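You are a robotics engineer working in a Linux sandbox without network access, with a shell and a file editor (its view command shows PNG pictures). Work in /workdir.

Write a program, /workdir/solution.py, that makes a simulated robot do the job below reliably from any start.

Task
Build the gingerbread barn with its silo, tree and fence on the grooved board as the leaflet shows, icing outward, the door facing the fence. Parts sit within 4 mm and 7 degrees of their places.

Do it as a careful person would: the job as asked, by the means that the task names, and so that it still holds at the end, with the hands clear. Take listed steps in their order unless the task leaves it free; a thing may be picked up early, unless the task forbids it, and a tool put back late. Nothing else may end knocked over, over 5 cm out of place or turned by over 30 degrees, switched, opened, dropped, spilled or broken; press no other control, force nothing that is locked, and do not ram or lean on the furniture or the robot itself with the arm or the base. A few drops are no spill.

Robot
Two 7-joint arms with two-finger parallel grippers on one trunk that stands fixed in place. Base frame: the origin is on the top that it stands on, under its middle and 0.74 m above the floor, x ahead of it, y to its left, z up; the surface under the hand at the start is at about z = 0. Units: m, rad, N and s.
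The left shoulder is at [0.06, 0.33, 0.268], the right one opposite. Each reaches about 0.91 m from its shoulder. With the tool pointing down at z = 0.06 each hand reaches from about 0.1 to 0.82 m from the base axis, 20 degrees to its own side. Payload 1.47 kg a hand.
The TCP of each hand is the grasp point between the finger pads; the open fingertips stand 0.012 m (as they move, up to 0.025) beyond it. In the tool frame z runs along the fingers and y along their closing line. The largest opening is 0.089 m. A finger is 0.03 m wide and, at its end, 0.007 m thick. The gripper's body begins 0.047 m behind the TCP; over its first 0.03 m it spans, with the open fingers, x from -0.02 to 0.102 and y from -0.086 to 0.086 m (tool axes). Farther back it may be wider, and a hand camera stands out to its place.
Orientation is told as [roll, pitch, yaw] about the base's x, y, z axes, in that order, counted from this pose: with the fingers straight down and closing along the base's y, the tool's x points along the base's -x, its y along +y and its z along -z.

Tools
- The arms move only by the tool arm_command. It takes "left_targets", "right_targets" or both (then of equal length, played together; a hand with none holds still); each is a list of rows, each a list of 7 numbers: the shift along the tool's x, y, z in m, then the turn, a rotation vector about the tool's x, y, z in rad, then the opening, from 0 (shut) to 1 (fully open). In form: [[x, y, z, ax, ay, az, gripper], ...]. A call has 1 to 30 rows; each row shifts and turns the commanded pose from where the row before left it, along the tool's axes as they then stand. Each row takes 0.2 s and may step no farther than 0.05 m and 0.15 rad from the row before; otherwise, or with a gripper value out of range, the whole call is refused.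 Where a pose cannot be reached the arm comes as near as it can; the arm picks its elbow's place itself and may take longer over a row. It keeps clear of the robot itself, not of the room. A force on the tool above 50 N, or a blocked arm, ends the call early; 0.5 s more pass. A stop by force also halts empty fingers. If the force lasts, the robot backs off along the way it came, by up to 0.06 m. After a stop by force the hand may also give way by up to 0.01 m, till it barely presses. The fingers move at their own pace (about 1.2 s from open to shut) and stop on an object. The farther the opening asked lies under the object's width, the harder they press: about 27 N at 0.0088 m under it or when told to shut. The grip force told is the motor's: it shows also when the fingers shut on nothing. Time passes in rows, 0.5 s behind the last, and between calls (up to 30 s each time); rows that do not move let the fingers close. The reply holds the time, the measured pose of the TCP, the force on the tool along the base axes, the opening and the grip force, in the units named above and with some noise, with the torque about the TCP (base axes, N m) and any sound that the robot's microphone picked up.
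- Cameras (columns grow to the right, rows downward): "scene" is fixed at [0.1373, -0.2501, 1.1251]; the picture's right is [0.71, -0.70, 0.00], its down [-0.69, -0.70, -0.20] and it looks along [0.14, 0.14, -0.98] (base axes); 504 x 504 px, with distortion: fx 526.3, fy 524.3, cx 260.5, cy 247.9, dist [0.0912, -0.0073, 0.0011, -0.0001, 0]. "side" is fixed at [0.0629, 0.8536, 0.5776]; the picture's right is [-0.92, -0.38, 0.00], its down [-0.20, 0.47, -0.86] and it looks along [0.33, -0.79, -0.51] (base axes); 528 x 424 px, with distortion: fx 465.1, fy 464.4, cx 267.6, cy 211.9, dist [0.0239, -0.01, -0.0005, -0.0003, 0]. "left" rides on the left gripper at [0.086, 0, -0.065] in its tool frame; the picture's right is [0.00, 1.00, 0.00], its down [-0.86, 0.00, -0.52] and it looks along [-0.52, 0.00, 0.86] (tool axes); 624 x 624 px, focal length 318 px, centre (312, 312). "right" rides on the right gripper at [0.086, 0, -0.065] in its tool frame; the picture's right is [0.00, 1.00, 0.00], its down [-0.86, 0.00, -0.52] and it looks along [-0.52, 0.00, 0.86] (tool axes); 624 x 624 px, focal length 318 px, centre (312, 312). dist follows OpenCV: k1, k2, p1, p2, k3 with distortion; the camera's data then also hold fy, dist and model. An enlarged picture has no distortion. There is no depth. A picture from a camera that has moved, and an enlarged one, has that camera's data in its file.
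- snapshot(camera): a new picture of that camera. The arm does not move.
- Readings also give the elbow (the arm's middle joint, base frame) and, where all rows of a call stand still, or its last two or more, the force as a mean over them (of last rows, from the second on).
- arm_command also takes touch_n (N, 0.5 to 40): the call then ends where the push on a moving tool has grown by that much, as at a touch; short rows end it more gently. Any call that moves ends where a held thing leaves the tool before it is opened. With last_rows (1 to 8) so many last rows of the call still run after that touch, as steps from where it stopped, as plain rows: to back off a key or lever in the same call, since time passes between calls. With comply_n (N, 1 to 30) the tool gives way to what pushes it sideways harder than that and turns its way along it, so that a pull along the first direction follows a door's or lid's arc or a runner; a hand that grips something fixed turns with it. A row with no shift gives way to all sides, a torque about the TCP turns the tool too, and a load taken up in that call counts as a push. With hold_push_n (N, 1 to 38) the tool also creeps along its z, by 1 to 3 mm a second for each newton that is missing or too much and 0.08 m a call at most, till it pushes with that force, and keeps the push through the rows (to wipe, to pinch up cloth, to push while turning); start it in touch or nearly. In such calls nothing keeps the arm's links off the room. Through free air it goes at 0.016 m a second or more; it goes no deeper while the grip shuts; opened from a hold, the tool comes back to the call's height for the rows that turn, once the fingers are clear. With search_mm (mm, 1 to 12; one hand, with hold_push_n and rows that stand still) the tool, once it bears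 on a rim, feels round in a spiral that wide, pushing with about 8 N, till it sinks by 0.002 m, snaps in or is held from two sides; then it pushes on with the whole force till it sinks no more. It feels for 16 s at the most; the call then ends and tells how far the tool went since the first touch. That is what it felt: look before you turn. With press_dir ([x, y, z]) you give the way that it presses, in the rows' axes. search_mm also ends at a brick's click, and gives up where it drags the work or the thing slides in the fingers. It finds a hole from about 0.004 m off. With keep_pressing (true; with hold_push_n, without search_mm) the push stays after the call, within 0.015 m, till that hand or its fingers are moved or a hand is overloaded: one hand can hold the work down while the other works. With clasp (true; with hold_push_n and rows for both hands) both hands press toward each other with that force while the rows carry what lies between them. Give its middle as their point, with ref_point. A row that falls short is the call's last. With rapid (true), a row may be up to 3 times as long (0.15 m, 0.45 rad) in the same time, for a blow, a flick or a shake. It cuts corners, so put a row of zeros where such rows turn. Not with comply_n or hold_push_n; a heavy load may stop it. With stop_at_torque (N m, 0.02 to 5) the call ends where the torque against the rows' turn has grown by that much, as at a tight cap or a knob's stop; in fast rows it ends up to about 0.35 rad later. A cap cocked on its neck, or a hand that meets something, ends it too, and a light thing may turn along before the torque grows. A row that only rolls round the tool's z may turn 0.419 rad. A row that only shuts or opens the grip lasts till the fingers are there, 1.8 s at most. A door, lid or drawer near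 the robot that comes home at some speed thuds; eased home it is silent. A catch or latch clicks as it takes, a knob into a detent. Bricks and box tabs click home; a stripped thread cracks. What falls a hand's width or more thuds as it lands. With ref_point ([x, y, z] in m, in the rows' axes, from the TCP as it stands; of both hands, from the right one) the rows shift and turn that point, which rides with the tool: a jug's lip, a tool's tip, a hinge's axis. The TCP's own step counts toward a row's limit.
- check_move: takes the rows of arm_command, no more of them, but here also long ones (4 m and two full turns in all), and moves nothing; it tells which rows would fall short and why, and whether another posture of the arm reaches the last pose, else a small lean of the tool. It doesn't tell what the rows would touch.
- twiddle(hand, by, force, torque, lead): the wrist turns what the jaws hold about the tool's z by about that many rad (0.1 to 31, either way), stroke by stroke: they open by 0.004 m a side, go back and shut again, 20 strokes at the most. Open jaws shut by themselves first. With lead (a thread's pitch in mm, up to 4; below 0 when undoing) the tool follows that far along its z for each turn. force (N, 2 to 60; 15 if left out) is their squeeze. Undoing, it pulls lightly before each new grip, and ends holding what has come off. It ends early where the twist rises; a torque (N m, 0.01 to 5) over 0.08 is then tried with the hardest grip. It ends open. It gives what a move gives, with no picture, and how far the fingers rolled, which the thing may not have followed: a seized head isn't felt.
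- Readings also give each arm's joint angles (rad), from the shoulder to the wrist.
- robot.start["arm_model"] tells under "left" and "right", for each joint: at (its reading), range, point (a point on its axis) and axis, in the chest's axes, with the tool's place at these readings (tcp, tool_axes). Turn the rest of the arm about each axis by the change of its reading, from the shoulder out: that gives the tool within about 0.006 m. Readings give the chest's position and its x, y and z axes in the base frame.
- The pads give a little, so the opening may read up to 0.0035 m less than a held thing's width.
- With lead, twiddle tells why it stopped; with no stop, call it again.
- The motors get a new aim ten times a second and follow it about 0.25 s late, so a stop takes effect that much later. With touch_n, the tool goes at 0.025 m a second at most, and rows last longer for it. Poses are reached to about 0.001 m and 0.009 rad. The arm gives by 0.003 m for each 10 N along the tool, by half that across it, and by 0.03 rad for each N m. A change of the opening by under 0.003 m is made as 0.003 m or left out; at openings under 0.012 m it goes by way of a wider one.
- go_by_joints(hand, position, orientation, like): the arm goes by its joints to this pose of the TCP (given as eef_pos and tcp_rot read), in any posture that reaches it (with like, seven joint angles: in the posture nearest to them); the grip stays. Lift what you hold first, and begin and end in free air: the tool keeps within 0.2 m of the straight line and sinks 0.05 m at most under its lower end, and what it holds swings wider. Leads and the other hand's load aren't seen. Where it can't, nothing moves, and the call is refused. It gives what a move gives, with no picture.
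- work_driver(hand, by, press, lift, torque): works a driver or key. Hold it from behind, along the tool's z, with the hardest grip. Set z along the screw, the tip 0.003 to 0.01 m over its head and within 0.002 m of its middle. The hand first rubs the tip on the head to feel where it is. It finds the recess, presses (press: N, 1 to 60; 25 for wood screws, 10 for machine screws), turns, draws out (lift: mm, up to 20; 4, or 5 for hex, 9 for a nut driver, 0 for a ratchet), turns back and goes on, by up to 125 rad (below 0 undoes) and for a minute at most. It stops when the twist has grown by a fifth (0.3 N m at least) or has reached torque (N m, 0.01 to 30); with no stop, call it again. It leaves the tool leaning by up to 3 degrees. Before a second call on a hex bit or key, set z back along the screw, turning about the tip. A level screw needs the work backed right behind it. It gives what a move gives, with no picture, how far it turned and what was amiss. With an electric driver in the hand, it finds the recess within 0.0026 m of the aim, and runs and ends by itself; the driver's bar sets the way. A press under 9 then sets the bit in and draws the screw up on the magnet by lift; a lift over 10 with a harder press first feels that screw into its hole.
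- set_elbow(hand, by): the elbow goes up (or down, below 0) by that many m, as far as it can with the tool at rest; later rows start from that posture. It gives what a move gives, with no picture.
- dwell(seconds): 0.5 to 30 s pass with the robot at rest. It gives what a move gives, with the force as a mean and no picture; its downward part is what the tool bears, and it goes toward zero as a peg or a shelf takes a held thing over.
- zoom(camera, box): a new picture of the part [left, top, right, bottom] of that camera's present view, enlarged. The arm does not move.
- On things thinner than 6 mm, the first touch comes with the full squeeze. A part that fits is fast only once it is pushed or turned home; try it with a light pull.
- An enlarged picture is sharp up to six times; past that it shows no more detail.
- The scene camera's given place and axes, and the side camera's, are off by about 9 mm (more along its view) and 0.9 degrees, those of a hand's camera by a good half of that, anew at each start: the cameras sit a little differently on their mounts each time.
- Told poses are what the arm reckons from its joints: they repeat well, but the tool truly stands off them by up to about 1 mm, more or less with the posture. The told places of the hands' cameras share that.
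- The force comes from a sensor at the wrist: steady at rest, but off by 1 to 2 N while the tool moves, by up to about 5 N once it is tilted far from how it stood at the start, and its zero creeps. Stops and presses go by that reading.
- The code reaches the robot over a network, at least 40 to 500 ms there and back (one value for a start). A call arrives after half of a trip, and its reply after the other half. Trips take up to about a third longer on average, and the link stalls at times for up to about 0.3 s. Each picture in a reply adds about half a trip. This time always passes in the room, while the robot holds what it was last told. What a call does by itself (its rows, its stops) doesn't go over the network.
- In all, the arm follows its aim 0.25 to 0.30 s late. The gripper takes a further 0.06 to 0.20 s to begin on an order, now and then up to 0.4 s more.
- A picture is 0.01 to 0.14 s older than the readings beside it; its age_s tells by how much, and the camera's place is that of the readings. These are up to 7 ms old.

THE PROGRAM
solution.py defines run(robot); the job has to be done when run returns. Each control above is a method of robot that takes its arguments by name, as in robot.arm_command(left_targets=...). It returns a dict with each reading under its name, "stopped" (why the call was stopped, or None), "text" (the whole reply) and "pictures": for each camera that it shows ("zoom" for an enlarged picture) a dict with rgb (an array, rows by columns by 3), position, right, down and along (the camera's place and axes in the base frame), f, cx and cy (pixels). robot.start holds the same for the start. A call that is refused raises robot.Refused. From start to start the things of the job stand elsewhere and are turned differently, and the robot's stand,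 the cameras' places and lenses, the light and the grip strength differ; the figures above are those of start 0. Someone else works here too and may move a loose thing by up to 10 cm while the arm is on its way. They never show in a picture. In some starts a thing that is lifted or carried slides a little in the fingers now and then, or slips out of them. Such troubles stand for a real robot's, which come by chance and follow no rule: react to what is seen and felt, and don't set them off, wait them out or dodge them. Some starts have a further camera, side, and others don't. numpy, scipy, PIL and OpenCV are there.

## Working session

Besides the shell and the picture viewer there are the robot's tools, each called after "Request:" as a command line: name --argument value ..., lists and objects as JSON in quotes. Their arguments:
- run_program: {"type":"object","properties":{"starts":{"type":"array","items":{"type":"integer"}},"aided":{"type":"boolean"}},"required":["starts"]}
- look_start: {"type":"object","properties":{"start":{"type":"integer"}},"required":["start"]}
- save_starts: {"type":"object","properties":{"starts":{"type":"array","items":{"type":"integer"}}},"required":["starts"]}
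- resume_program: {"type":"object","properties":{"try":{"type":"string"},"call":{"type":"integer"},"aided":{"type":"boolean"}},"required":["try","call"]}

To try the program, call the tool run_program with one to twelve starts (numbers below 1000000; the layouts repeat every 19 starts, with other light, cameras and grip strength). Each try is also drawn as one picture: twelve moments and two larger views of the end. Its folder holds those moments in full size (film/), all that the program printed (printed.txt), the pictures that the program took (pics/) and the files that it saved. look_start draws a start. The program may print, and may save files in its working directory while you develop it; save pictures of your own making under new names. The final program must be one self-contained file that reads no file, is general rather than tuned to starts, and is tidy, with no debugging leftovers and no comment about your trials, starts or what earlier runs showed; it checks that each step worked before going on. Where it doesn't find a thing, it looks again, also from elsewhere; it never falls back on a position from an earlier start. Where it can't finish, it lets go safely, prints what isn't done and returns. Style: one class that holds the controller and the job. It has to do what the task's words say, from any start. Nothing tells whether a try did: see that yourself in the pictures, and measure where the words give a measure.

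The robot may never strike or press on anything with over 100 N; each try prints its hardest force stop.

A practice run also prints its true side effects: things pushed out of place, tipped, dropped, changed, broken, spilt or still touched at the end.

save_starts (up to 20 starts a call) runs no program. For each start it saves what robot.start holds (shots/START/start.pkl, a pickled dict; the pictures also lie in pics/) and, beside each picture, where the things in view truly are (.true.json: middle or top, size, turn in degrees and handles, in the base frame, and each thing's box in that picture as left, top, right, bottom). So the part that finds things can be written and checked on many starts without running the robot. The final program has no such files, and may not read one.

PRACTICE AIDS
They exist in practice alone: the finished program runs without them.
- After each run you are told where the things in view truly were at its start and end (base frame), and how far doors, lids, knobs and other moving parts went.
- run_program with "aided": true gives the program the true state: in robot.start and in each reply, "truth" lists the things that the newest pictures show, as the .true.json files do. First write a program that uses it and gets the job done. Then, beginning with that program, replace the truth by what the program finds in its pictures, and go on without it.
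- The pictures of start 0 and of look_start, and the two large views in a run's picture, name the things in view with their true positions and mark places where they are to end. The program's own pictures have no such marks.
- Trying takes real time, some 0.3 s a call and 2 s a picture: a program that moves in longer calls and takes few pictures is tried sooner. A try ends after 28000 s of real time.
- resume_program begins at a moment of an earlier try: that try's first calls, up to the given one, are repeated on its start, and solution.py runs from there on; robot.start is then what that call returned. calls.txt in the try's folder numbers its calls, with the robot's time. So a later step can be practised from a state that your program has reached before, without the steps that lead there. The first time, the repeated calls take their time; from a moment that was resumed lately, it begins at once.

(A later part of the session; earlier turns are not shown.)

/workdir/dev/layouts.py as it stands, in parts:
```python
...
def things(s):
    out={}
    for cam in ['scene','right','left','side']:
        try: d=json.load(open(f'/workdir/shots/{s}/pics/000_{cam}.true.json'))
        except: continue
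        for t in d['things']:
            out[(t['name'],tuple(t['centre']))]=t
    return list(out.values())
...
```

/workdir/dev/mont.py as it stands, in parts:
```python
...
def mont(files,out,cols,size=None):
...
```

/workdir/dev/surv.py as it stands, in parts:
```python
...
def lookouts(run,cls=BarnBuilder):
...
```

```bash
cd /workdir && sed -n 760,1048p dev/main.py
```

```text
            top = apply(built("silo")[0], (0, 0, 0.086)) / MM
            return seat(spot(top[0], top[1], FLOOR + 86 - 6.8), 7, range(0, 360, 30))
        gables = built("gable")
        ridge = np.mean([apply(pose, (0, 0, 0.06)) for pose in gables], axis=0) / MM
        if part.kind == "stick":
            return seat(spot(ridge[0], y, FLOOR + PEAK + 6.2), 8, (0, 180))
        free = [s for s in (-1, 1) if all(s * (pose[0, 3] - x * MM) < 0 for pose in built(part.kind))]
        if part.kind == "wall":
            return [s for side in free for s in seat(spot(x + side * WALL_OFFSET, ridge[1], FLOOR, side * 90 * DEG), 62)]
        slopes = [spot(ridge[0], y, FLOOR + PEAK, (1 - side) * 90 * DEG, PITCH) @ spot(35.6) for side in free]
        return [s for pose in slopes for s in seat(pose, 7, (0, 180), pose[:3, 2], -0.002 * pose[:3, 0])]

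    def stations(self, part):
        """Where the part can stand for a while: free slots of the racks, the rest, or free spots of the table."""
        if part.kind == "stick":
            places = [(t, spot(z=20)) for t in self.things if t.kind == "rest"]
        elif part.kind in PLATES + ("fence",):
            places = [(t, spot(0, y, RACK_FLOOR)) for t in self.things if t.kind == "rack" for y in RACK_SLOTS]
        else:
            places = [(None, spot(x, y)) for x in range(150, 460, 75) for y in range(-300, 301, 75)]
        stations = [SimpleNamespace(base=base, pose=pose @ spot(yaw=turn * DEG), depth=0.012 if base else 0.004,
                                    out=UP, lead=0 * UP) for base, pose in places for turn in (0, 180)]
        return [s for s in stations if self.room(part.shape, self.where(s), (part, s.base)) > 0.015]

    @staticmethod
    def where(seat):
        return seat.pose if seat.base is None else seat.base.pose @ seat.pose

    # ------------------------------------------------------------------ planning

    def room(self, shape, pose, ignored):
        """The least room between a shape at this pose and the things about, but for the ignored ones."""
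        skin = apply(pose, shape.skin)
        least = max(self.headroom(skin), 0.0015)
        for thing in self.things:
            if thing.pose is not None and not any(thing is other for other in ignored):
                local = apply(inv(thing.pose), skin)
                near = norm(local - thing.shape.middle, axis=1) < thing.shape.radius + 0.03
                if near.any():
                    edges = apply(inv(pose) @ thing.pose, thing.shape.points[::3])
                    least = min(least, gap(thing.shape, local[near]).min(), gap(shape, edges).min())
        return least

    def squeeze_cost(self, tool, opening, part, least):
        """A cost for how near the hand comes to the table and to anything but the part."""
        hand = self.hand_model(opening)
        skin = apply(tool, hand.skin)
        room = min(skin[:, 2].min(), self.room(hand, tool, (part,)))
        return 3 * ramp(room, 0.012, 0) + 12 * ramp(self.headroom(skin), 0.03, -0.09) + 100 * (room < least)

    def strain(self, hand, tool):
        """A rough cost for how awkward a pose is for an arm."""
        wrist_place = apply(tool, (0, 0, -0.247))[:2]
        radius = norm(wrist_place - self.shoulder[hand])
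        other = norm(wrist_place - self.shoulder[HANDS[1 - HANDS.index(hand)]])
        turn = abs(wrap(heading(tool) - self.azimuth(hand, tool)))
        return (3 * ramp(radius, 0.26, 0.2) + 3 * ramp(radius, 0.55, 0.8) + 2 * ramp(other, 0.24, 0.14)
                + 1.5 * ramp(turn, 0.6, 0) + 6 * (1 + tool[2, 2]) + 100 * (not 0.19 < radius < 0.76 or other < 0.12))

    def hover(self, goal, seat):
        axes = self.where(seat) @ inv(seat.pose)
        return frame(axes[:3, :3] @ seat.out * (seat.depth + 0.016)) @ goal

    def options(self, part, pose, seats):
        """Every hand, grasp and seat that may take the part from this pose, the easiest first."""
        options, cramped = [], {}
        for grasp in self.grasps(part.kind):
            take = pose @ grasp.pose
            cost = grasp.cost + self.squeeze_cost(take, grasp.opening, part, 0.001)
            for seat, hand in product(seats, HANDS) if cost < 50 else []:
                put = self.where(seat) @ grasp.pose
                wrists = [(heading(p) - self.azimuth(hand, p)) % (2 * np.pi) for p in (take, put)]
                effort = self.strain(hand, take) + self.strain(hand, put) + 0.15 * abs(wrists[1] - wrists[0])
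                key = tuple(np.round(put, 3).ravel())
                if effort < 50 and key not in cramped:
                    cramped[key] = self.squeeze_cost(put, grasp.width + 8, part, -0.004 * (part.kind == "stick"))
                options.append(SimpleNamespace(cost=cost + effort + cramped.get(key, 0), hand=hand, grasp=grasp,
                                               seat=seat, take=take, put=put))
        return sorted((o for o in options if o.cost < 50), key=lambda o: o.cost)

    def choose(self, part, options):
        """The first of the options that its arm can follow all the way, or None."""
        for hand in dict.fromkeys(o.hand for o in options):
            self.make_room(hand)
            for tried, option in enumerate([o for o in options if o.hand == hand][:16]):
                if self.fly(hand, *self.post_over(hand, option.take)):
                    there, wrist = self.route(hand, self.tool(hand), option.take, self.wrist(hand))
                    cargo = apply(inv(option.grasp.pose), part.shape.corners)
                    onward, _ = self.route(hand, option.take, self.hover(option.put, option.seat), wrist, cargo)
                    if self.can_reach(hand, there + onward + [option.put]):
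                        self.note("plan", part.name, hand, tried, option.cost, option.grasp.cost * 20)
                        return option
        return None

    def plan(self, part):
        """A way to bring the part to its seat, or else to a station from which its seat is easier to get to."""
        seats = self.seats(part)
        option = self.choose(part, self.options(part, part.pose, seats))
        if option is None:
            relays = []
            part.stays.append(part.pose)
            for station in self.stations(part):
                second = self.options(part, self.where(station), seats)
                moves_on = all(norm(self.where(station) - pose) > 0.03 for pose in part.stays)
                for first in self.options(part, part.pose, [station])[:4] if second and moves_on else []:
                    first.cost += second[0].cost
                    relays.append(first)
            option = self.choose(part, sorted(relays, key=lambda o: o.cost))
        if option is None:
            raise Trouble(f"no hand can take the {part.name} to its place")
        return option

    # ------------------------------------------------------------------ handling

    def squeeze(self, hand, part, grasp):
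        """Shuts the fingers gently on the part; grips anew where they came down on it too hard."""
        for tried in range(3):
            if tried:
                self.set_opening(hand, grasp.opening)
            self.set_opening(hand, grasp.width - grasp.squeeze + 0.2 * tried)
            force = self.readings[hand + "_grasp_force"]
            self.note("gripped", part.name, self.opening(hand), force)
            if force < 16:
                break
        if abs(self.opening(hand) - grasp.width) > 3 or force < 2:
            raise Trouble(f"the fingers missed the {part.name}")

    def pick(self, hand, part, grasp):
        """Looks at the part from just above it, grips it and makes sure that it is held."""
        self.grip[hand] = grasp.opening * MM / FULL_OPENING
        back = fingertip(grasp.opening) + 45 - apply(inv(grasp.pose), part.shape.corners)[:, 2].min() / MM
        above, views = part.pose @ grasp.pose @ spot(z=-back), []
        self.travel(hand, above)
        for side in (-1, 1) if part.kind in PLATES else ():
            aside = frame(0.03 * UP) @ above @ spot(-50, 110 * side)
            way = [frame(0.03 * UP) @ above, aside]
            if not views and self.squeeze_cost(aside, grasp.opening, part, 0.02) < 1 and self.can_reach(hand, way):
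                self.move(hand, way)
                views.append(self.look(hand, self.corners(part)))
                self.move(hand, [way[0], above])
        if not self.refine(views + [self.look(hand, self.corners(part))], part):
            raise Trouble(f"the {part.name} is not where it was")
        take = part.pose @ grasp.pose
        self.move(hand, [take @ spot(z=35 - back)])
        self.move(hand, [take], 0.005, touch_n=6)
        held = inv(self.tool(hand)) @ part.pose
        self.squeeze(hand, part, grasp)
        if part.kind in PLATES:
            skew = np.cross(held[:3, 1] * np.sign(held[1, 1]), (0, 1, 0))
            held = frame(turn=skew) @ held
            held[1, 3] = 0
        part.held, part.taken, part.grasp, part.base, part.seat, part.pose = held, held, grasp, None, None, None
        self.load[hand] = part
        self.move(hand, [frame(0.02 * UP) @ self.tool(hand)], 0.01)

    def look_at_load(self, hand, seat):
        """Measures how the part lies in the fingers and, in the same picture, where its seat is."""
        part, target = self.load[hand], self.where(seat)
        if self.opening(hand) < part.grasp.width - 2 and self.readings[hand + "_grasp_force"] < 2:
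            raise Trouble(f"the {part.name} slipped out")
        view = self.look(hand, np.vstack([apply(self.tool(hand), self.cargo(hand)), target[:3, 3]]), 0.01)
        def merit(slide):
            _, _, offsets, trust = self.measure(view, part, view.tool @ part.taken @ spot(z=-slide), 0.0015)
            return (2 * trust * ramp(np.abs(offsets), 0.002, 0.0005) - 1).sum()

        slides = np.arange(-2, 40)
        merits = np.array([merit(slide) for slide in slides])
        slide = slides[merits.argmax()]
        self.note("slide", part.name, slide, merits.max(), merits[2], (merits[:12] / 1000))
        guess = view.tool @ part.taken @ spot(z=-slide * (slide > 2))
        if part.kind in PLATES:
            spread, pivot = [1e-5, 2e-4, 1e-5, 0.003, 1e-5, 0.003, 0.1], view.tool @ spot(86, 0, -65)
        else:
            spread, pivot = [0.0004, 0.0007, 0.0004, 0.01, 0.01, 0.01, 0.1], view.tool @ spot(z=12)
        pose, support = self.fit([view], part, guess, spread, 0.004, pivot)
        self.note("in hand", part.name, support, (pose[:3, 3] - guess[:3, 3]) @ view.tool[:3, :3],
                  turn_of(pose @ inv(guess)) @ view.tool[:3, :3])
        part.pose = pose if support > 0.6 else guess
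        part.held = inv(view.tool) @ part.pose
        if seat.base is not None:
            pose, support = self.fit([view], seat.base, seat.base.pose, [0.001, 0.001] + [1e-5] * 3 + [0.003, 1e-4],
                                     0.002, frame(target[:3, 3]))
            self.note("near seat", support, (pose @ seat.pose)[:3, 3] - target[:3, 3])
            if support > 0.4:
                self.shift(seat.base, pose)

    def place(self, hand, seat):
        """Lines the held part up over its seat and lowers it till it bears on the bottom."""
        part = self.load[hand]

        def over():
            return self.hover(self.where(seat) @ inv(part.held), seat)

        def level_goal(height, aside=(0, 0)):
            """The tool as it is turned now, with the part's foot that high over the seat."""
            pose = self.tool(hand)
            foot = apply(self.where(seat), (*aside, 0)) + lead * (height > 0.0025)
            pose[:3, 3] += foot + height * out - (pose @ part.held)[:3, 3]
            return pose

        axes = (self.where(seat) @ inv(seat.pose))[:3, :3]
        out, lead = axes @ seat.out, axes @ seat.lead
        self.travel(hand, frame(0.025 * out) @ over())
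        if seat.base is not None and not self.refine([self.look(hand, self.corners(seat.base))], seat.base, 0.004):
            raise Trouble(f"the {seat.base.name} is not where it was")
        self.look_at_load(hand, seat)
        self.move(hand, [frame(0.015 * out) @ over(), over()], 0.004, touch_n=5)
        grid = [(i + j / 2, j * 0.87) for i in range(-3, 4) for j in range(-3, 4)]
        grid = np.array(sorted(grid, key=lambda p: np.hypot(p[0], 1.2 * p[1]))[:19]) * MM
        for tried, aside in enumerate(grid * (0.7 if part.kind == "silo" else 1.1)):
            self.look_at_load(hand, seat)
            if norm(turn_of(over() @ inv(self.tool(hand))) * (0.3, 0.3, 1)) > 0.004:
                self.move(hand, [frame(0.006 * out) @ over() @ frame(turn=(0.03, 0, 0)), frame(0.006 * out) @ over(),
                                 over()])
                self.look_at_load(hand, seat)
            stops = [(seat.depth + 0.007, 0.003), (seat.depth + 0.002, 0.002), (seat.depth - 0.003, 0.0006)]
            stops += [(0.016, 0.003)] * (seat.depth > 0.03) + [(-0.004, 0.001)]
            rows, last = [], self.tool(hand)
            for height, step in stops:
                rows += self.rows(hand, [level_goal(height, aside)], step, start=last)
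                last = level_goal(height, aside)
            stopped = self.send(hand, rows, touch_n=2)
            height = (self.tool(hand)[:3, 3] - level_goal(0)[:3, 3]) @ out
            self.note("lowered", part.name, tried, bool(stopped), height * 1000, aside,
                      (self.tool(hand)[:3, 3] - level_goal(0)[:3, 3]) @ self.where(seat)[:3, :3])
            if height < 0.0035:
                part.pose, part.base = self.where(seat), seat.base
                part.seat = seat if seat.base is self.board else None
                return
            self.move(hand, [frame(out * (seat.depth + 0.014 - height)) @ self.tool(hand)])
        raise Trouble(f"the {part.name} does not go in")

    def release(self, hand, grasp, seat):
        self.set_opening(hand, grasp.width + 8)
        self.load[hand] = None
        away = unit(self.hover(np.eye(4), seat)[:3, 3])
        self.move(hand, [frame(away * 0.07) @ self.tool(hand)], 0.015)

    def inspect(self, hand, part):
        """Measures a part in its seat; gives how far it is off, in m and rad."""
        view = self.look(hand, np.vstack([self.corners(part), apply(part.pose, [(0, 0, -0.02)])]), 0.02)
        self.refine([view], self.board, 0.002)
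        give = 0.1 if part.kind in PLATES else 1e-4
        pose, support = self.fit([view], part, part.pose, [0.001, 0.001, 0.0005, 0.02, 0.005, 0.02, give], 0.004)
        error = inv(self.where(part.seat)) @ pose
        self.note("inspect", part.name, support, error[:3, 3], turn_of(error))
        if support > 0.5:
            part.pose = pose

    def install(self, part):
        for _ in range(3):
            option = self.plan(part)
            self.pick(option.hand, part, option.grasp)
            self.place(option.hand, option.seat)
            self.release(option.hand, option.grasp, option.seat)
            if part.seat:
                return self.inspect(option.hand, part)
        raise Trouble(f"the {part.name} does not get to its place")

    def overview(self):
        """Pictures of the whole table: from both hands, high up and all round, and from the fixed camera."""
        views = []
        for hand in HANDS:
            self.grip[hand] = 0.2
            self.climb(hand)
        for hand in HANDS:
            self.make_room(hand)
            for azimuth, radius, wrist in LOOKOUTS:
                if self.fly(hand, SIDES[hand] * azimuth * DEG, radius, 0.47, SIDES[hand] * wrist % 360 * DEG):
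                    views.append(self.look(hand))
        height, width = self.robot.start["pictures"]["scene"]["rgb"].shape[:2]
        picture = self.robot.zoom(camera="scene", box=[0, 0, width, height])["pictures"]["zoom"]
        pose = frame(picture["position"])
        pose[:3, :3] = np.c_[picture["right"], picture["down"], picture["along"]]
        return views + [self.make_view("scene", picture, pose)]

    def build(self):
        self.survey()
        for hand in HANDS:
            self.calibrate(hand)
        for name in ORDER:
            for part in [t for t in self.things if t.name == name]:
                self.install(part)
        for hand in HANDS:
            self.park(hand)


def run(robot):
    BarnBuilder(robot).build()
```

```bash
cd /workdir && cat dev/debug.py dev/mk.sh dev/p.sh dev/ed.py dev/dry.py dev/show.py dev/surv.py dev/replay.py dev/mont.py; cat /tmp/t.py
```

```text
import pickle, time, traceback, sys
np.set_printoptions(precision=2, suppress=True, linewidth=200)
KINDS = {"grooved cake board": "board", "door gable": "gable", "window gable": "gable", "gingerbread wall": "wall", "gingerbread roof": "roof",
         "peppermint stick": "stick", "gingerbread silo": "silo", "candy dome": "dome", "gingerbread tree": "tree", "gingerbread fence": "fence", "biscuit rest": "rack", "candy rest": "rest"}
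LOG = []
QUIET = False


def log(*words):
    LOG.append(" ".join(map(str, words)))
    if len(LOG) % 10 == 0: flush()


def flush():
    open("log.txt", "w").write("\n".join(LOG) + "\n")


class Spy:
    def __init__(self, robot):
        self.r = robot; self.start = robot.start; self.Refused = robot.Refused; self.n = 0; self.seen = []; self.last = None
    def __getattr__(self, name):
        def call(**kw):
            self.n += 1
            r = getattr(self.r, name)(**kw)
            if r.get("pictures"): self.last = list(r["pictures"].values())[0]; self.seen = r.get("truth") or []
            extra = [l for l in r["text"].split("\n") if not l.startswith(("left_", "right_", "chest", "t:")) and "allow a turn" not in l and "every row" not in l and "times; it has" not in l and l.strip() and "as much as was asked" not in l]
            if extra and name not in ("snapshot", "zoom"): log(f"   [{self.n} {name}]", " | ".join(extra)[:230])
            return r
        return call


class Debug(BarnBuilder):
    def note(self, *words):
        def f(w):
            if isinstance(w, (float, np.floating)): return f"{w:.4g}"
            if isinstance(w, np.ndarray): return str(w * 1000)
            if isinstance(w, tuple): return str(np.array(w) * 1000)
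            return str(w)
        log(f"[{self.robot.n} t={self.readings['t']}]", *map(f, words))
    def send(self, hand, rows, **o):
        before = self.readings[hand + "_grasp_force"], self.opening(hand)
        r = super().send(hand, rows, **o)
        now = self.readings[hand + "_grasp_force"], self.opening(hand)
        if self.load[hand] is not None and rows[-1][6] == getattr(self, "_g", None) and (abs(now[0] - before[0]) > 2.5 or abs(now[1] - before[1]) > 0.9): log(f"[{self.robot.n}] GRIP CHANGED", before, now)
        self._g = rows[-1][6]
        q = self.readings[hand + '_joint angles']
        if abs(q[2]) > 0.6 and len(rows) > 8: log(f'[{self.robot.n}] swivel', hand, np.array(q), np.array(self.readings[hand + '_elbow']))
        return r
    def dump(self, v):
        hand = v.hand
        state = [(t.name, t.kind, t.pose, t.held, bool(t.seat)) for t in self.things]
        pickle.dump(dict(pic={k: x for k, x in self.robot.last.items() if k != "rgb"}, pose=v.pose, tool=getattr(v, "tool", None), hand=hand, opening=hand and self.opening(hand), things=state, truth=self.robot.seen,
                         load=[i for i, t in enumerate(self.things) if hand and t is self.load[hand]], n=self.robot.n, mount=self.mount, table=self.table), open(f"view{self.robot.n:04d}.pkl", "wb"))
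    def make_view(self, *a):
        v = super().make_view(*a)
        self.dump(v)
        return v
    def look(self, hand, *a, **k):
        v = super().look(hand, *a, **k)
        self.dump(v)
        p = self.load[hand]
        if p is not None and self.robot.seen:
            mine = apply(v.tool @ p.held, p.shape.middle)
            c = [t for t in self.robot.seen if KINDS.get(t["name"]) == p.kind]
            if c:
                t = min(c, key=lambda t: norm(t["centre"] - mine))
                log("      truth-in-hand", (t["centre"] - mine) @ v.tool[:3, :3] * 1000, "yaw", round(wrap(t["yaw"] * DEG - heading(v.tool @ p.held)) / DEG, 1), "tilt", t["tilt"], "open", round(self.opening(hand), 1))
        return v


def from_truth(self, truth):
    def pose_of(t):
        kind = KINDS[t["name"]]
        z = 20 if kind == "stick" else t["foot_top_z"][0] / MM
        return spot(t["centre"][0] / MM, t["centre"][1] / MM, z, (t["yaw"] + (90 if kind == "rest" else 0)) * DEG)
    cells = np.stack(np.meshgrid(*map(np.arange, MAP_SIZE), indexing="ij"), -1) * MAP_CELL + MAP_ORIGIN
    for t in truth:
        kind = KINDS.get(t["name"])
        if kind:
            if not any(u.kind == kind and norm(u.pose[:2, 3] - t["centre"][:2]) < 0.02 for u in self.things):
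                self.add(t["name"] if kind == "gable" else kind, kind, pose_of(t))
            continue
        a, b, c = t["size"]; yaw = t["yaw"] * DEG
        u, v = np.moveaxis((cells - t["centre"][:2]) @ [[np.cos(yaw), -np.sin(yaw)], [np.sin(yaw), np.cos(yaw)]], -1, 0)
        h = (abs(u) < a / 2 + 0.005) * (v < b / 2) * np.clip((v + b / 2) / (0.65 * b), 0, 1) * c if "leaflet" in t["name"] else (np.hypot(u, v) < a / 2 + 0.005) * c
        self.heights = np.maximum(self.heights, h)
    self.board = [t for t in self.things if t.kind == "board"][0]
    for t in list(self.things):
        for kind, base, z in (("stick", "rest", 20), ("wall", "rack", 6)):
            if t.kind == kind and not any(u.kind == base and norm(u.pose[:2, 3] - t.pose[:2, 3]) < 0.03 for u in self.things): self.add(base, base, t.pose @ spot(z=-z))
    for t in self.things:
        base = "rest" if t.kind == "stick" else "rack" if t.kind in PLATES + ("fence",) else None
        if base: t.base = min([u for u in self.things if u.kind == base], key=lambda u: norm(u.pose[:3, 3] - t.pose[:3, 3]))


class Aided(Debug):
    def survey(self):
        self.all_truth = list(self.robot.start["truth"])
        self.overview()
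        from_truth(self, self.all_truth[::-1])
        log(sorted(t.name for t in self.things))
    def dump(self, v):
        if self.board is None: self.all_truth += self.robot.seen
        super().dump(v)


def run(robot, cls=None):
    spy = Spy(robot)
    b = None
    try:
        b = (cls or MODE)(spy)
        b.build()
    except Exception as e:
        log(traceback.format_exc())
        print("EXC", repr(e)[:100])
    log("cpu", time.process_time())
    flush()
    print("seated", sum(bool(t.seat) for t in b.things), "hops", sum("lowered" in l for l in LOG), [l[:40] for l in LOG if l.startswith(("TROUBLE", "  MOVED")) or "NOT DONE" in l][:3])


class Resuming:
    """Goes on from a state that an earlier run saved at the start of an install."""
    def __init__(self, robot):
        state = pickle.load(open(RESUME, "rb"))
        now = robot.start; robot.start = state.pop("start")
        super().__init__(robot)
        self.__dict__.update(state); self.readings.update(now)
    def survey(self): pass
    def calibrate(self, hand): pass


class Resumed(Resuming, Aided): pass


def _install(self, part, inner=BarnBuilder.install):
    if part.seat: return
    state = {k: v for k, v in self.__dict__.items() if k not in ("robot", "hand_shapes")}
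    state["start"] = {k: v for k, v in self.robot.start.items()}
    pickle.dump(state, open(f"state{self.robot.n:04d}_{part.name.replace(' ', '_')}.pkl", "wb"))
    for attempt in range(3):
        try:
            return inner(self, part)
        except Trouble as e:
            log("TROUBLE", self.robot.n, part.name, e, {h: (self.opening(h), self.readings[h + "_grasp_force"]) for h in HANDS})
            self.readings.update(self.robot.dwell(seconds=2))
            truth = {}
            for cam in ("scene", "left", "right"):
                for t in self.robot.snapshot(camera=cam).get("truth", []): truth[(t["name"], tuple(t["centre"]))] = t
            moved = False
            for t in truth.values():
                mine = [u for u in self.things if u.kind == KINDS.get(t["name"]) and u.pose is not None]
                if KINDS.get(t["name"]) == part.kind: log("  LIES", t["name"], t["centre"], "yaw", t["yaw"], "tilt", t["tilt"])
                if not mine: continue
                u = min(mine, key=lambda u: norm(apply(u.pose, u.shape.middle) - t["centre"]))
                d = t["centre"] - apply(u.pose, u.shape.middle)
                if norm(d) > 0.005 and not (part.pose is None and u.kind == part.kind):
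                    log("  MOVED", t["name"], d * 1000, t["centre"], "yaw", t["yaw"], "was", round(heading(u.pose) / DEG), "tilt", t["tilt"])
                    if not u.seat and t["tilt"] in (0, 90 * (u.kind == "stick")):
                        moved = True
                        u.pose = spot(t["centre"][0] / MM, t["centre"][1] / MM, u.pose[2, 3] / MM, (t["yaw"] + (90 if u.kind == "rest" else 0)) * DEG)
            for h in HANDS:
                if self.load[h] is not None:
                    if self.readings[h + "_grasp_force"] > 2: raise
                    self.load[h] = None; part.pose = None; moved = False
            if not moved:
                if part.kind == "gable": raise
                return
Aided.install = _install
#!/bin/bash
# mk.sh MODE [extra file]
cd /workdir; cat dev/main.py dev/debug.py $2 > solution.py; echo "MODE = $1" >> solution.py; python3 -m py_compile solution.py
#!/bin/bash
# p.sh RUN [grep pattern] [width]
sed 's/  */ /g' /workdir/runs/$1/log.txt | cut -c1-${3:-150} | grep -E "${2:-.}"
"""Small helpers for editing dev/main.py."""
P='/workdir/dev/main.py'
class S: s=open(P).read()
def sub(a,b,new):
    i=S.s.index(a); j=S.s.index(b,i+1); S.s=S.s[:i]+new+S.s[j:]
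def rep(a,new):
    assert S.s.count(a)==1,(S.s.count(a),a); S.s=S.s.replace(a,new)
def save():
    compile(S.s,P,'exec'); open(P,'w').write(S.s); print(S.s.count('\n'),'lines')
"""Offline dry run of the planner with a kinematic stand-in for the arms."""
import sys,os; sys.path.insert(0,'/workdir/dev'); os.chdir('/tmp')
exec(open('/workdir/dev/main.py').read()+open('/workdir/dev/debug.py').read())
exec("class K:\n"+open('/workdir/dev/kin2.txt').read())
from layouts import things
class Fake:
    Refused=KeyError
    def __init__(s,n): s.start=pickle.load(open(f'/workdir/shots/{n}/start.pkl','rb')); s.n=0
class Dry(K,BarnBuilder):
    out=[]
    def note(self,*w):
        if w[0]=='plan': self.out.append(f"{w[1][:4]}:{w[2][0]}{w[3] or ''}/{w[4]:.1f}"+(f"@{w[5]:.0f}" if w[5] else ''))
    def follow(self,hand,poses):
        q=np.array(self.readings[hand+'_joint angles']); last=self.tool(hand)
        for row in self.rows(hand,poses,0.08,0.4):
            last=last@frame(row[:3],row[3:6])
            q=q*[1,1,0.8,1,1,1,1]
            q=self.joints_for(hand,last,q)
            if q is None: self.why='ik'; return None
            skin=apply(last,self.hand_model(30).skin[::4])
            for c,r in [(b,0.065) for b in self.shoulder.values()]+[(np.array([-0.03,0]),0.05)]:
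                if ((norm(skin[:,:2]-c,axis=1)<r)&(skin[:,2]<0.4)).any(): self.why='base'; return None
        return q
    def can_reach(self,hand,poses): self.robot.n+=1; return self.follow(hand,poses) is not None
    def move(self,hand,poses,*a,**k):
        q=self.follow(hand,poses)
        if q is None: raise Trouble('move '+self.why)
        self.readings[hand+'_joint angles']=q; self.readings[hand+'_eef_pos']=poses[-1][:3,3]
        self.readings[hand+'_tcp_rot']=Rotation.from_matrix((poses[-1]@inv(TOOL_DOWN))[:3,:3]).as_euler('xyz')
    def fly(self,hand,az,r,h,w):
        self.climb(hand)
        p=self.post(hand,az,r,h,w); q=self.joints_for(hand,p,np.array([-SIDES[hand]*az,-0.3,0,1.8,0,1.3,SIDES[hand]*(w-np.pi)]))
        if q is None: self.out.append('nofly'); return False
        self.Q.append(q)
        self.readings[hand+'_joint angles']=q; self.readings[hand+'_eef_pos']=p[:3,3]; self.readings[hand+'_tcp_rot']=[0,0,heading(p)]
        return True
    Q=[]
    def look(self,hand,*a): self.looks+=1; return 1
    def adjust_mount(self,hand,views): self.out.append(f"cal{len(views)}")
    def pick(self,hand,part,grasp):
        self.travel(hand,part.pose@grasp.pose@spot(z=-80)); self.move(hand,[part.pose@grasp.pose]); part.held=inv(grasp.pose); part.pose=part.base=None; self.load[hand]=part
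        self.move(hand,[frame(0.02*UP)@self.tool(hand)])
    def place(self,hand,seat):
        part=self.load[hand]; g=self.where(seat)@inv(part.held); self.travel(hand,self.hover(g,seat)); self.move(hand,[g])
        part.pose,part.base=self.where(seat),seat.base; part.seat=seat if seat.base is self.board else None
    def set_opening(self,*a): pass
    def inspect(self,*a): pass
for n in map(int,sys.argv[1:]) if sys.argv[1:] else range(19):
    b=Dry(Fake(n)); b.out=[]; b.looks=0; t0=time.time()
    from_truth(b,things(n))
    try:
        for h in HANDS: b.climb(h)
        for h in HANDS: b.calibrate(h)
        for name in ORDER:
            for part in [t for t in b.things if t.name==name]: b.install(part)
    except Trouble as e: b.out.append('!!'+str(e))
    print(n,' '.join(b.out),f"({b.robot.n} checks, {time.time()-t0:.0f}s)",flush=True)

Q=np.array(Dry.Q); print(Q.min(0),Q.max(0),Q.mean(0))
import sys; sys.path.insert(0,'/workdir/dev')
from replay import *
from mont import mont
run=sys.argv[1]; b=builder(int(run.split('start')[1])); ims=[]
overlay='-n' not in sys.argv
for n in [int(a) for a in sys.argv[2:] if a!='-n']:
    v=load(b,run,n); im=cv2.resize(v.raw[:,:,::-1],None,fx=1.25,fy=1.25,interpolation=cv2.INTER_CUBIC)
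    for t in b.things:
        P=t.pose
        if any(b.things[i] is t for i in (v.d['load'] or [])): P=v.tool@t.held
        if P is not None and overlay: draw(b,v,t,P,im,up=1.25)
    cv2.putText(im,str(n),(5,25),0,0.8,(255,255,0),2); ims.append(im)
mont(ims,'/tmp/m.png',2 if len(ims)<=4 else 3,None if len(ims)<=4 else 560)
import sys; sys.path.insert(0,'/workdir/dev')
from replay import *
import time
KINDS = {"grooved cake board": "board", "door gable": "gable", "window gable": "gable", "gingerbread wall": "wall", "gingerbread roof": "roof",
         "peppermint stick": "stick", "gingerbread silo": "silo", "candy dome": "dome", "gingerbread tree": "tree", "gingerbread fence": "fence", "biscuit rest": "rack", "candy rest": "rest"}
RUNS=['030_start0','029_start1','026_start2','030_start3','029_start4']+[f'030_start{i}' for i in range(5,13)]
def lookouts(run,cls=BarnBuilder):
    n=int(run.split('start')[1]); b=cls(Fake(n%19)); run='/workdir/runs/'+run; vs=[]; truth={}
    for k in views(run):
        v=load(b,run,k); vs.append(v)
        for t in v.d['truth']: truth[(t['name'],tuple(t['centre']))]=t
        if v.hand is None: break
    b.things=[]; b.board=None
    return b,vs,list(truth.values())
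"""Offline replay of the views of a run."""
import sys,glob,json,pickle,numpy as np,cv2
sys.path.insert(0,'/workdir/dev')
from main import *
np.set_printoptions(precision=2,suppress=True,linewidth=200)
class Fake:
    def __init__(s,start=0): s.start=pickle.load(open(f'/workdir/shots/{start}/start.pkl','rb'))
def builder(start=0): return BarnBuilder(Fake(start%19))
def index(run):
    out={}
    for f in sorted(glob.glob(f'{run}/pics/*.json')):
        if 'true' in f: continue
        j=json.load(open(f)); out.setdefault((tuple(j['position']),tuple(j['along']),round(j['f'],1),round(j['cx'],1),j.get('age_s')),f[:-5]+'.png')
    return out
_idx={}
def load(b,run,n):
    d=pickle.load(open(f'{run}/view{n:04d}.pkl','rb'))
    if run not in _idx: _idx[run]=index(run)
    p=d['pic']; f=_idx[run][(tuple(p['position']),tuple(p['along']),round(p['f'],1),round(p['cx'],1),p.get('age_s'))]
    p=dict(p); p['rgb']=cv2.imread(f)[:,:,::-1].copy()
    v=b.make_view(d['hand'] or 'scene',p,d['pose']); v.hand,v.tool=d['hand'],d['tool']
    if d['hand']: v.fingers=b.hand_model(d['opening'])
    b.things=[]
    for name,kind,pose,held,seat in d['things']:
        if kind not in b.shapes: kind='dome'; pose=None
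        t=b.add(name,kind,pose); t.held=held
        if kind=='board': b.board=t
    v.d=d; v.file=f; v.raw=p['rgb']
    return v
def views(run): return [int(f[-8:-4]) for f in sorted(glob.glob(f'{run}/view*.pkl'))]
def draw(b,v,thing,pose,im=None,reach=0.002,up=2):
    if im is None: im=cv2.resize(v.raw[:,:,::-1],None,fx=up,fy=up,interpolation=cv2.INTER_CUBIC)
    pts,ac,off,tr=b.measure(v,thing,pose,reach)
    for p,q,t in zip(b.project(v,pts),b.project(v,pts+ac*off[:,None]),tr):
        cv2.circle(im,tuple(((p+0.5)*up-0.5).round().astype(int).tolist()),1,(0,255,0),-1)
        if t>0.3: cv2.circle(im,tuple(((q+0.5)*up-0.5).round().astype(int).tolist()),1,(255,0,255),-1)
    return im
import sys,cv2,numpy as np
def mont(files,out,cols,size=None):
    ims=[cv2.imread(f) if isinstance(f,str) else f for f in files]
    ims=[i for i in ims if i is not None]
    if size: ims=[cv2.resize(i,(size,int(size*i.shape[0]/i.shape[1])),interpolation=cv2.INTER_AREA if size<i.shape[1] else cv2.INTER_CUBIC) for i in ims]
    h=max(i.shape[0] for i in ims); w=max(i.shape[1] for i in ims)
    rows=(len(ims)+cols-1)//cols
    M=np.zeros((rows*h,cols*w,3),np.uint8)
    for k,i in enumerate(ims):
        M[k//cols*h:k//cols*h+i.shape[0],k%cols*w:k%cols*w+i.shape[1]]=i
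    cv2.imwrite(out,M)
if __name__=='__main__':
    mont(sys.argv[4:],sys.argv[1],int(sys.argv[2]),int(sys.argv[3]) or None)
import sys; sys.path.insert(0,'/workdir/dev')
from surv import *
def mounts(run):
    run='/workdir/runs/'+run; return pickle.load(open(f'{run}/view{views(run)[-1]:04d}.pkl','rb'))['mount']
for run in RUNS[:int(sys.argv[1])]:
    b,vs,truth=lookouts(run); M=mounts(run); print(run)
    for kind in ('board','rack','rack','rest','dome','roof','roof','silo'):
        t0=time.time()
        th=b.add(kind,kind,None); sh=th.shape
        g=np.array([(x,y,sh.middle[2]) for x in np.arange(-.1,.65,.01) for y in np.arange(-.75,.75,.01)])
        att=[spot(yaw=a*DEG) for a in range(0,180,30 if kind not in('dome','silo') else 180)]
        r=b.hunt(vs,th,g,att,[.008,.008,0,0,0,.25]); th.pose=r[0][0]
        name={'rack':'wall','rest':'stick'}.get(kind,kind)
        c=[t for t in truth if KINDS.get(t['name'])==name]; t=min(c,key=lambda t:norm(t['centre'][:2]-th.pose[:2,3]))
        dy=(t['yaw']+90*(kind=='rest')-heading(th.pose)/DEG+90)%180-90
        other=[x for x in r if norm(x[0][:2,3]-th.pose[:2,3])>0.04]
        print(f"  {kind:6s} err {(th.pose[:2,3]-t['centre'][:2])*1000} yaw {dy:.0f} g {r[0][1]:.2f} p {r[0][2]:.2f} next {other and (round(other[0][1],2),round(other[0][2],2))} {time.time()-t0:.1f}s".replace('np.float64',''))
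        if kind=='board':
            for v in vs:
                if v.hand: v.pose=v.tool@M[v.hand]
```

View /workdir/start0/pics/000_scene.png

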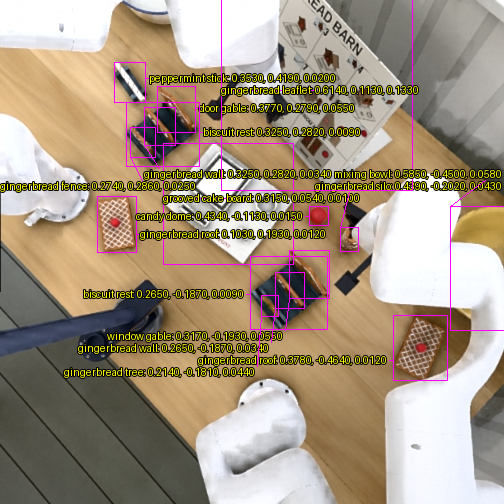

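```bash
cd /workdir && ls runs | tr '\n' ' '; ls runs/030_start6 | head -30; cat > /tmp/t2.py <<'E'
import sys; sys.path.insert(0,'/workdir/dev')
from surv import *
from mont import mont
b,vs,truth=lookouts(sys.argv[1])
mont([v.raw[:,:,::-1] for v in vs],'/tmp/m.png',5,380)
for t in truth: print(t['name'],np.array(t['centre']).round(3),t['yaw'],t['tilt'],t['size'])
E
python3 /tmp/t2.py 030_start6
```

```text
002_start1 003_start0 004_start0 005_start0 006_start0 007_start0 008_start0 009_start0 010_start0 011_start0 012_start0 013_start0 014_start0 015_start0 016_start0 017_start0 018_start0 019_start0 020_start0 021_start0 022_start1 022_start2 022_start3 022_start4 022_start5 022_start6 023_start0 024_start0 025_start0 025_start15 025_start5 026_start1 026_start2 027_start1 028_start1 029_start1 029_start4 030_start0 030_start10 030_start11 030_start12 030_start3 030_start5 030_start6 030_start7 030_start8 030_start9 031_start7 032_start7 calls.txt
film
film.png
log.txt
pics
printed.txt
solution.py
state0099_window_gable.pkl
state0130_door_gable.pkl
state0166_wall.pkl
state0203_wall.pkl
state0244_roof.pkl
state0272_roof.pkl
state0296_stick.pkl
state0322_silo.pkl
state0368_dome.pkl
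state0392_fence.pkl
state0422_tree.pkl
view0008.pkl
view0010.pkl
view0012.pkl
view0014.pkl
view0016.pkl
view0018.pkl
view0022.pkl
view0024.pkl
view0026.pkl
view0028.pkl
view0030.pkl
view0032.pkl
grooved cake board [0.23 0.14 0.01] 84.0 0 [0.23, 0.184, 0.02]
door gable [0.33 0.38 0.06] -74.0 0 [0.126, 0.007, 0.098]
window gable [ 0.41 -0.07  0.06] -87.0 0 [0.126, 0.007, 0.098]
gingerbread wall [0.28 0.36 0.03] -74.0 0 [0.086, 0.007, 0.056]
gingerbread roof [0.44 0.32 0.01] -14.0 0 [0.069, 0.118, 0.024]
gingerbread wall [ 0.35 -0.07  0.03] -87.0 0 [0.086, 0.007, 0.056]
gingerbread roof [ 0.18 -0.24  0.01] 75.0 0 [0.069, 0.118, 0.024]
peppermint stick [0.33 0.58 0.02] 177.0 90 [0.012, 0.012, 0.112]
gingerbread silo [ 0.12 -0.13  0.04] -9.0 0 [0.038, 0.038, 0.086]
candy dome [ 0.41 -0.31  0.01] -119.0 0 [0.04, 0.04, 0.03]
gingerbread tree [ 0.3  -0.07  0.04] -87.0 0 [0.054, 0.007, 0.076]
gingerbread fence [0.23 0.35 0.03] -74.0 0 [0.068, 0.007, 0.038]
gingerbread leaflet [0.63 0.12 0.13] -88.0 0 [0.42, 0.193, 0.265]
mixing bowl [ 0.58 -0.35  0.06] -90.0 0 [0.246, 0.24, 0.116]
```

View /tmp/m.png

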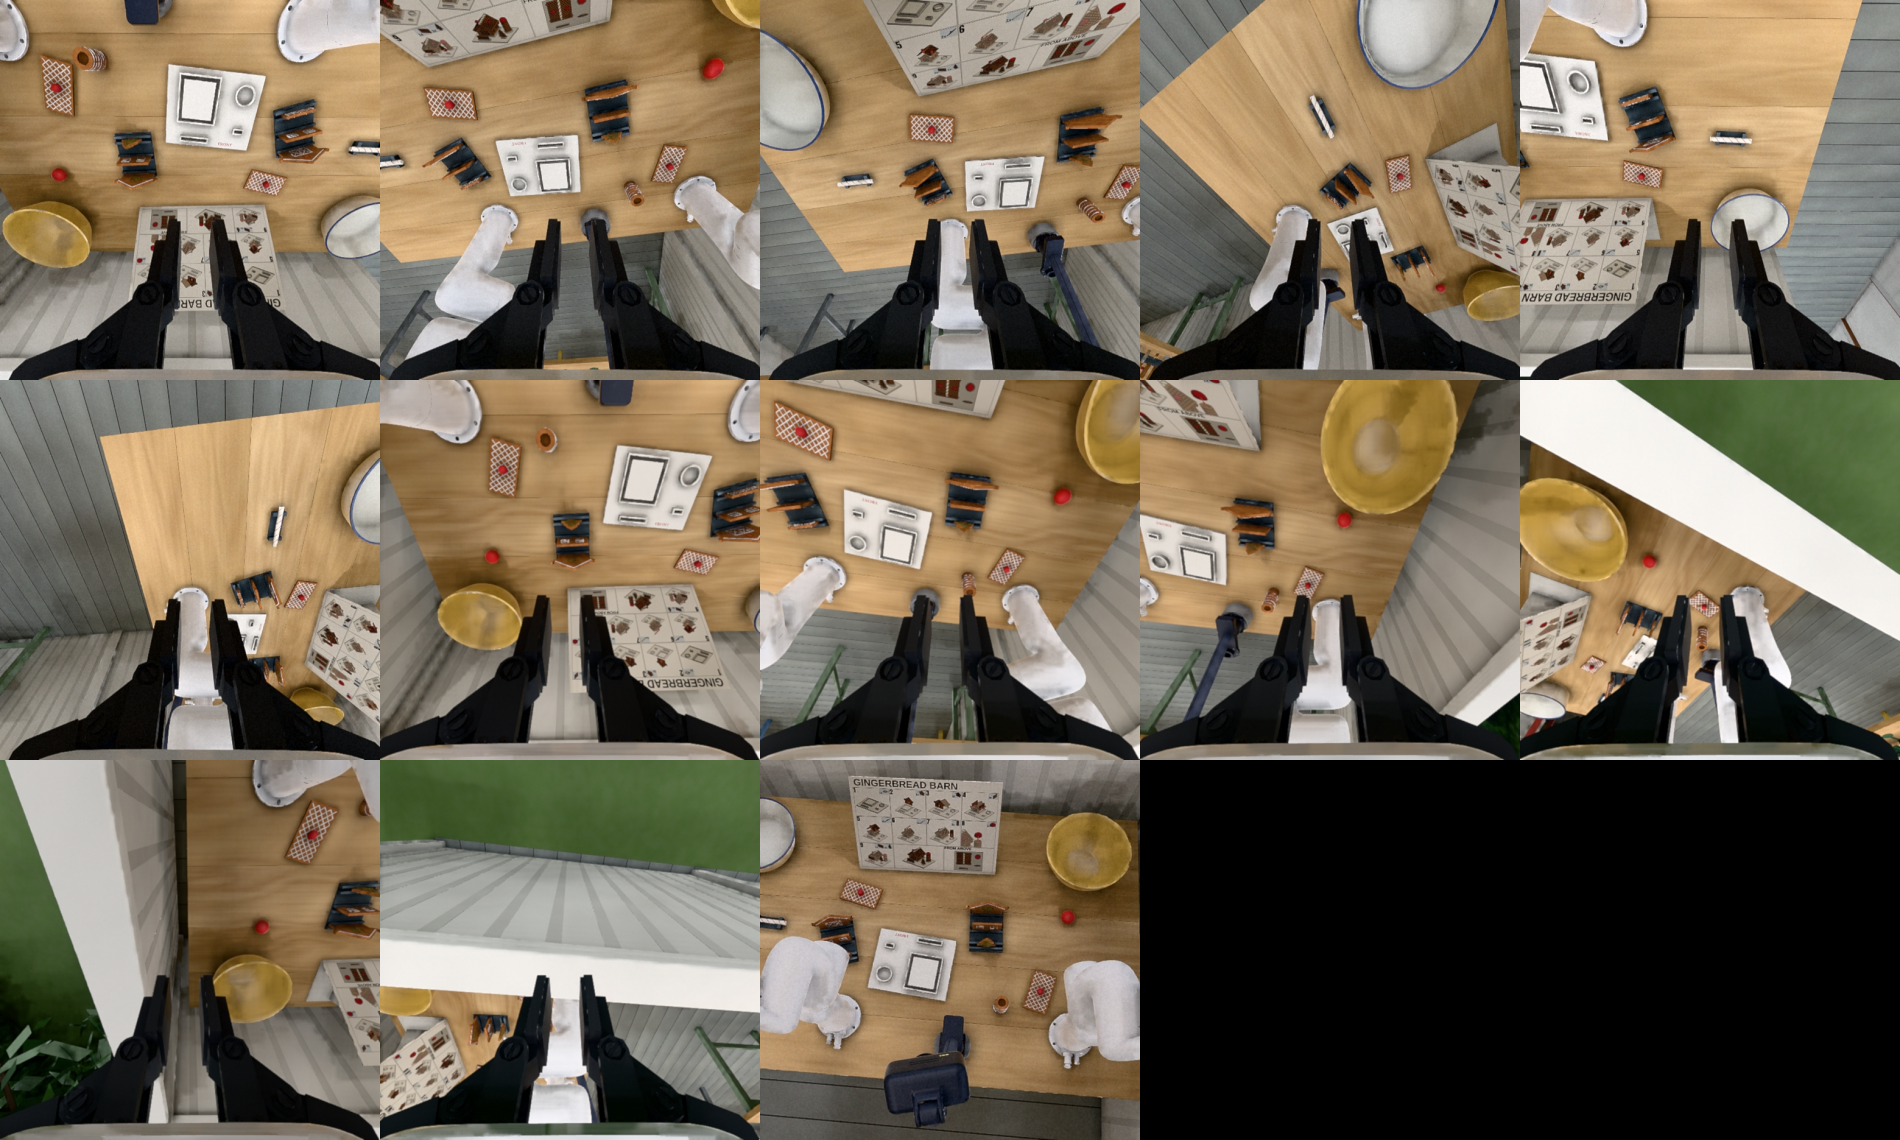

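```bash
cd /workdir && cat > /tmp/t3.py <<'E'
import sys; sys.path.insert(0,'/workdir/dev')
from layouts import things
import numpy as np
for n in range(19):
    T=things(n)
    s=''
    for t in T:
        nm=t['name'].replace('gingerbread ','').split()[0][:5]
        if nm in('door','windo','tree','fence'): continue
        s+=f" {nm}({t['centre'][0]*100:.0f},{t['centre'][1]*100:.0f},{t['yaw']:.0f})"
    print(n,s)
E
python3 /tmp/t3.py; cat dev/layouts.py
```

```text
0  groov(32,5,-83) wall(32,28,-94) roof(10,19,-34) wall(26,-19,-96) roof(38,-46,-71) peppe(35,42,170) silo(44,-20,-44) candy(43,-11,-171) leafl(61,11,-96) biscu(26,-19,-96) biscu(32,28,-94) mixin(58,-45,-90)
1  groov(20,16,86) wall(34,36,-100) roof(20,50,-140) wall(37,-6,-114) roof(13,-13,-164) peppe(48,44,-174) silo(39,-19,122) candy(21,-27,164) biscu(34,36,-100) biscu(37,-6,-114) leafl(58,15,-92) candy(48,44,-84)
2  groov(23,-26,92) wall(30,-8,-87) roof(43,7,-89) wall(22,-51,-79) roof(-1,-50,-162) peppe(24,6,-177) silo(-4,-27,-50) candy(23,-68,15) leafl(51,-23,-91) biscu(30,-8,-87) candy(24,6,-87) biscu(22,-51,-79)
3  groov(30,13,171) wall(24,34,-106) roof(18,50,-68) wall(30,-8,-89) roof(10,-18,-128) peppe(48,40,170) silo(10,3,-136) candy(44,-3,162) biscu(30,-8,-89) leafl(59,8,-92) biscu(24,34,-106) candy(48,40,-100)
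4  groov(29,20,87) wall(35,44,-96) roof(28,61,-6) wall(24,-2,-124) roof(37,-24,25) peppe(39,62,-154) silo(47,-8,55) candy(23,-26,147) leafl(61,20,-97) mixin(58,-30,-90) biscu(24,-2,-124) biscu(35,44,-96)
5  groov(34,10,-97) wall(42,33,-88) roof(26,44,54) wall(30,-12,-90) roof(45,-16,-151) peppe(38,48,179) silo(29,-34,111) candy(18,-3,73) biscu(42,33,-88) biscu(30,-12,-90) candy(38,48,-91) leafl(64,5,-89)
6  groov(23,14,84) wall(28,36,-74) roof(44,32,-14) wall(35,-7,-87) roof(18,-24,75) peppe(32,58,177) silo(12,-13,-9) candy(41,-31,-119) leafl(63,12,-88) biscu(35,-7,-87) biscu(28,36,-74) mixin(58,-35,-90)
7  groov(25,6,168) wall(22,27,-69) roof(28,48,-49) wall(32,-17,-64) roof(21,-34,-43) peppe(40,40,171) silo(6,-17,149) candy(37,-30,4) biscu(32,-17,-64) leafl(63,2,-92) mixin(58,-45,-90) biscu(22,27,-69)
8  groov(35,17,-7) wall(28,41,-115) roof(26,58,148) wall(31,-7,-98) roof(16,-24,-10) peppe(41,56,-163) silo(52,-12,21) candy(43,-5,-125) candy(41,56,-73) leafl(63,15,-92) ename(58,65,-90) biscu(31,-7,-98)
9  groov(28,13,10) wall(22,35,-66) roof(28,60,-73) wall(22,-7,-86) roof(27,-29,117) peppe(38,44,157) silo(50,-9,123) candy(51,-18,79) leafl(57,25,-94) biscu(22,-7,-86) biscu(22,35,-66) mixin(58,-35,-90)
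10  groov(40,4,-87) wall(18,16,-68) roof(27,50,-132) wall(19,-9,-114) roof(33,-48,2) peppe(39,41,-161) silo(39,-25,123) candy(40,-17,44) leafl(63,5,-90) mixin(58,-45,-90) biscu(19,-9,-114) biscu(18,16,-68)
11  groov(24,15,-81) wall(24,40,-96) roof(17,58,138) wall(20,-10,-112) roof(25,-25,-54) peppe(29,55,-154) silo(40,6,-108) candy(36,-3,126) biscu(20,-10,-112) leafl(57,18,-88) candy(29,55,-64) mixin(54,-35,-90)
12  groov(40,16,-96) wall(37,38,-93) roof(21,14,41) wall(30,-8,-81) roof(27,-26,-172) peppe(31,52,-156) silo(42,-27,120) candy(43,-3,-114) biscu(37,38,-93) biscu(30,-8,-81) leafl(63,20,-92) candy(31,52,-66)
13  groov(36,22,-172) wall(25,40,-89) roof(25,56,54) wall(18,-1,-69) roof(38,-12,-161) peppe(49,47,-175) silo(37,-23,100) candy(38,-0,-27) candy(49,47,-85) biscu(25,40,-89) leafl(63,19,-88) ename(58,70,-90)
14  groov(25,19,165) wall(25,40,-76) roof(14,57,165) wall(26,-3,-96) roof(5,-20,-47) peppe(31,61,-149) silo(30,-18,7) candy(42,0,24) mixin(54,-30,-90) leafl(55,27,-96) biscu(26,-3,-96) candy(31,61,-59)
15  groov(29,15,-93) wall(40,38,-90) roof(20,55,-20) wall(22,-5,-97) roof(35,-27,63) peppe(30,56,160) silo(46,-11,-152) candy(38,-5,172) biscu(40,38,-90) leafl(61,19,-95) biscu(22,-5,-97) candy(30,56,-110)
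16  groov(25,4,163) wall(38,24,-83) roof(26,42,25) wall(30,-17,-90) roof(29,-44,174) peppe(38,45,-178) silo(27,-27,-97) candy(44,-14,47) biscu(30,-17,-90) leafl(62,13,-85) biscu(38,24,-83) mixin(58,-45,-90)
17  groov(21,8,-5) wall(28,28,-70) roof(19,56,-174) wall(29,-13,-115) roof(36,-32,136) peppe(41,51,-155) silo(37,-45,80) candy(41,-12,7) leafl(60,6,-86) mixin(58,-40,-90) biscu(29,-13,-115) biscu(28,28,-70)
18  groov(31,14,-84) wall(37,38,-80) roof(6,22,-89) wall(37,-7,-104) roof(34,-27,179) peppe(34,52,162) silo(24,-2,-130) candy(16,-13,-168) leafl(58,12,-88) biscu(37,-7,-104) biscu(37,38,-80) mixin(58,-35,-90)
import json,glob,pickle,sys
def things(s):
    out={}
    for cam in ['scene','right','left','side']:
        try: d=json.load(open(f'/workdir/shots/{s}/pics/000_{cam}.true.json'))
        except: continue
        for t in d['things']:
            out[(t['name'],tuple(t['centre']))]=t
    return list(out.values())
if __name__=='__main__':
  for s in range(19):
    d=pickle.load(open(f'/workdir/shots/{s}/start.pkl','rb'))
    print('==',s,list(d['pictures']),d['left_eef_pos'],d['right_eef_pos'],d['chest position'], d['pictures']['scene']['position'], d['pictures']['left']['f'],d['pictures']['right']['f'])
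    for t in sorted(things(s),key=lambda t:t['name']):
        print('   ',t['name'].replace('gingerbread ','g'),t['centre'],t['size'],t['yaw'],t['tilt'] or '', {k:v for k,v in t.items() if k not in('name','centre','size','yaw','tilt','box','foot_top_z')} or '')
```

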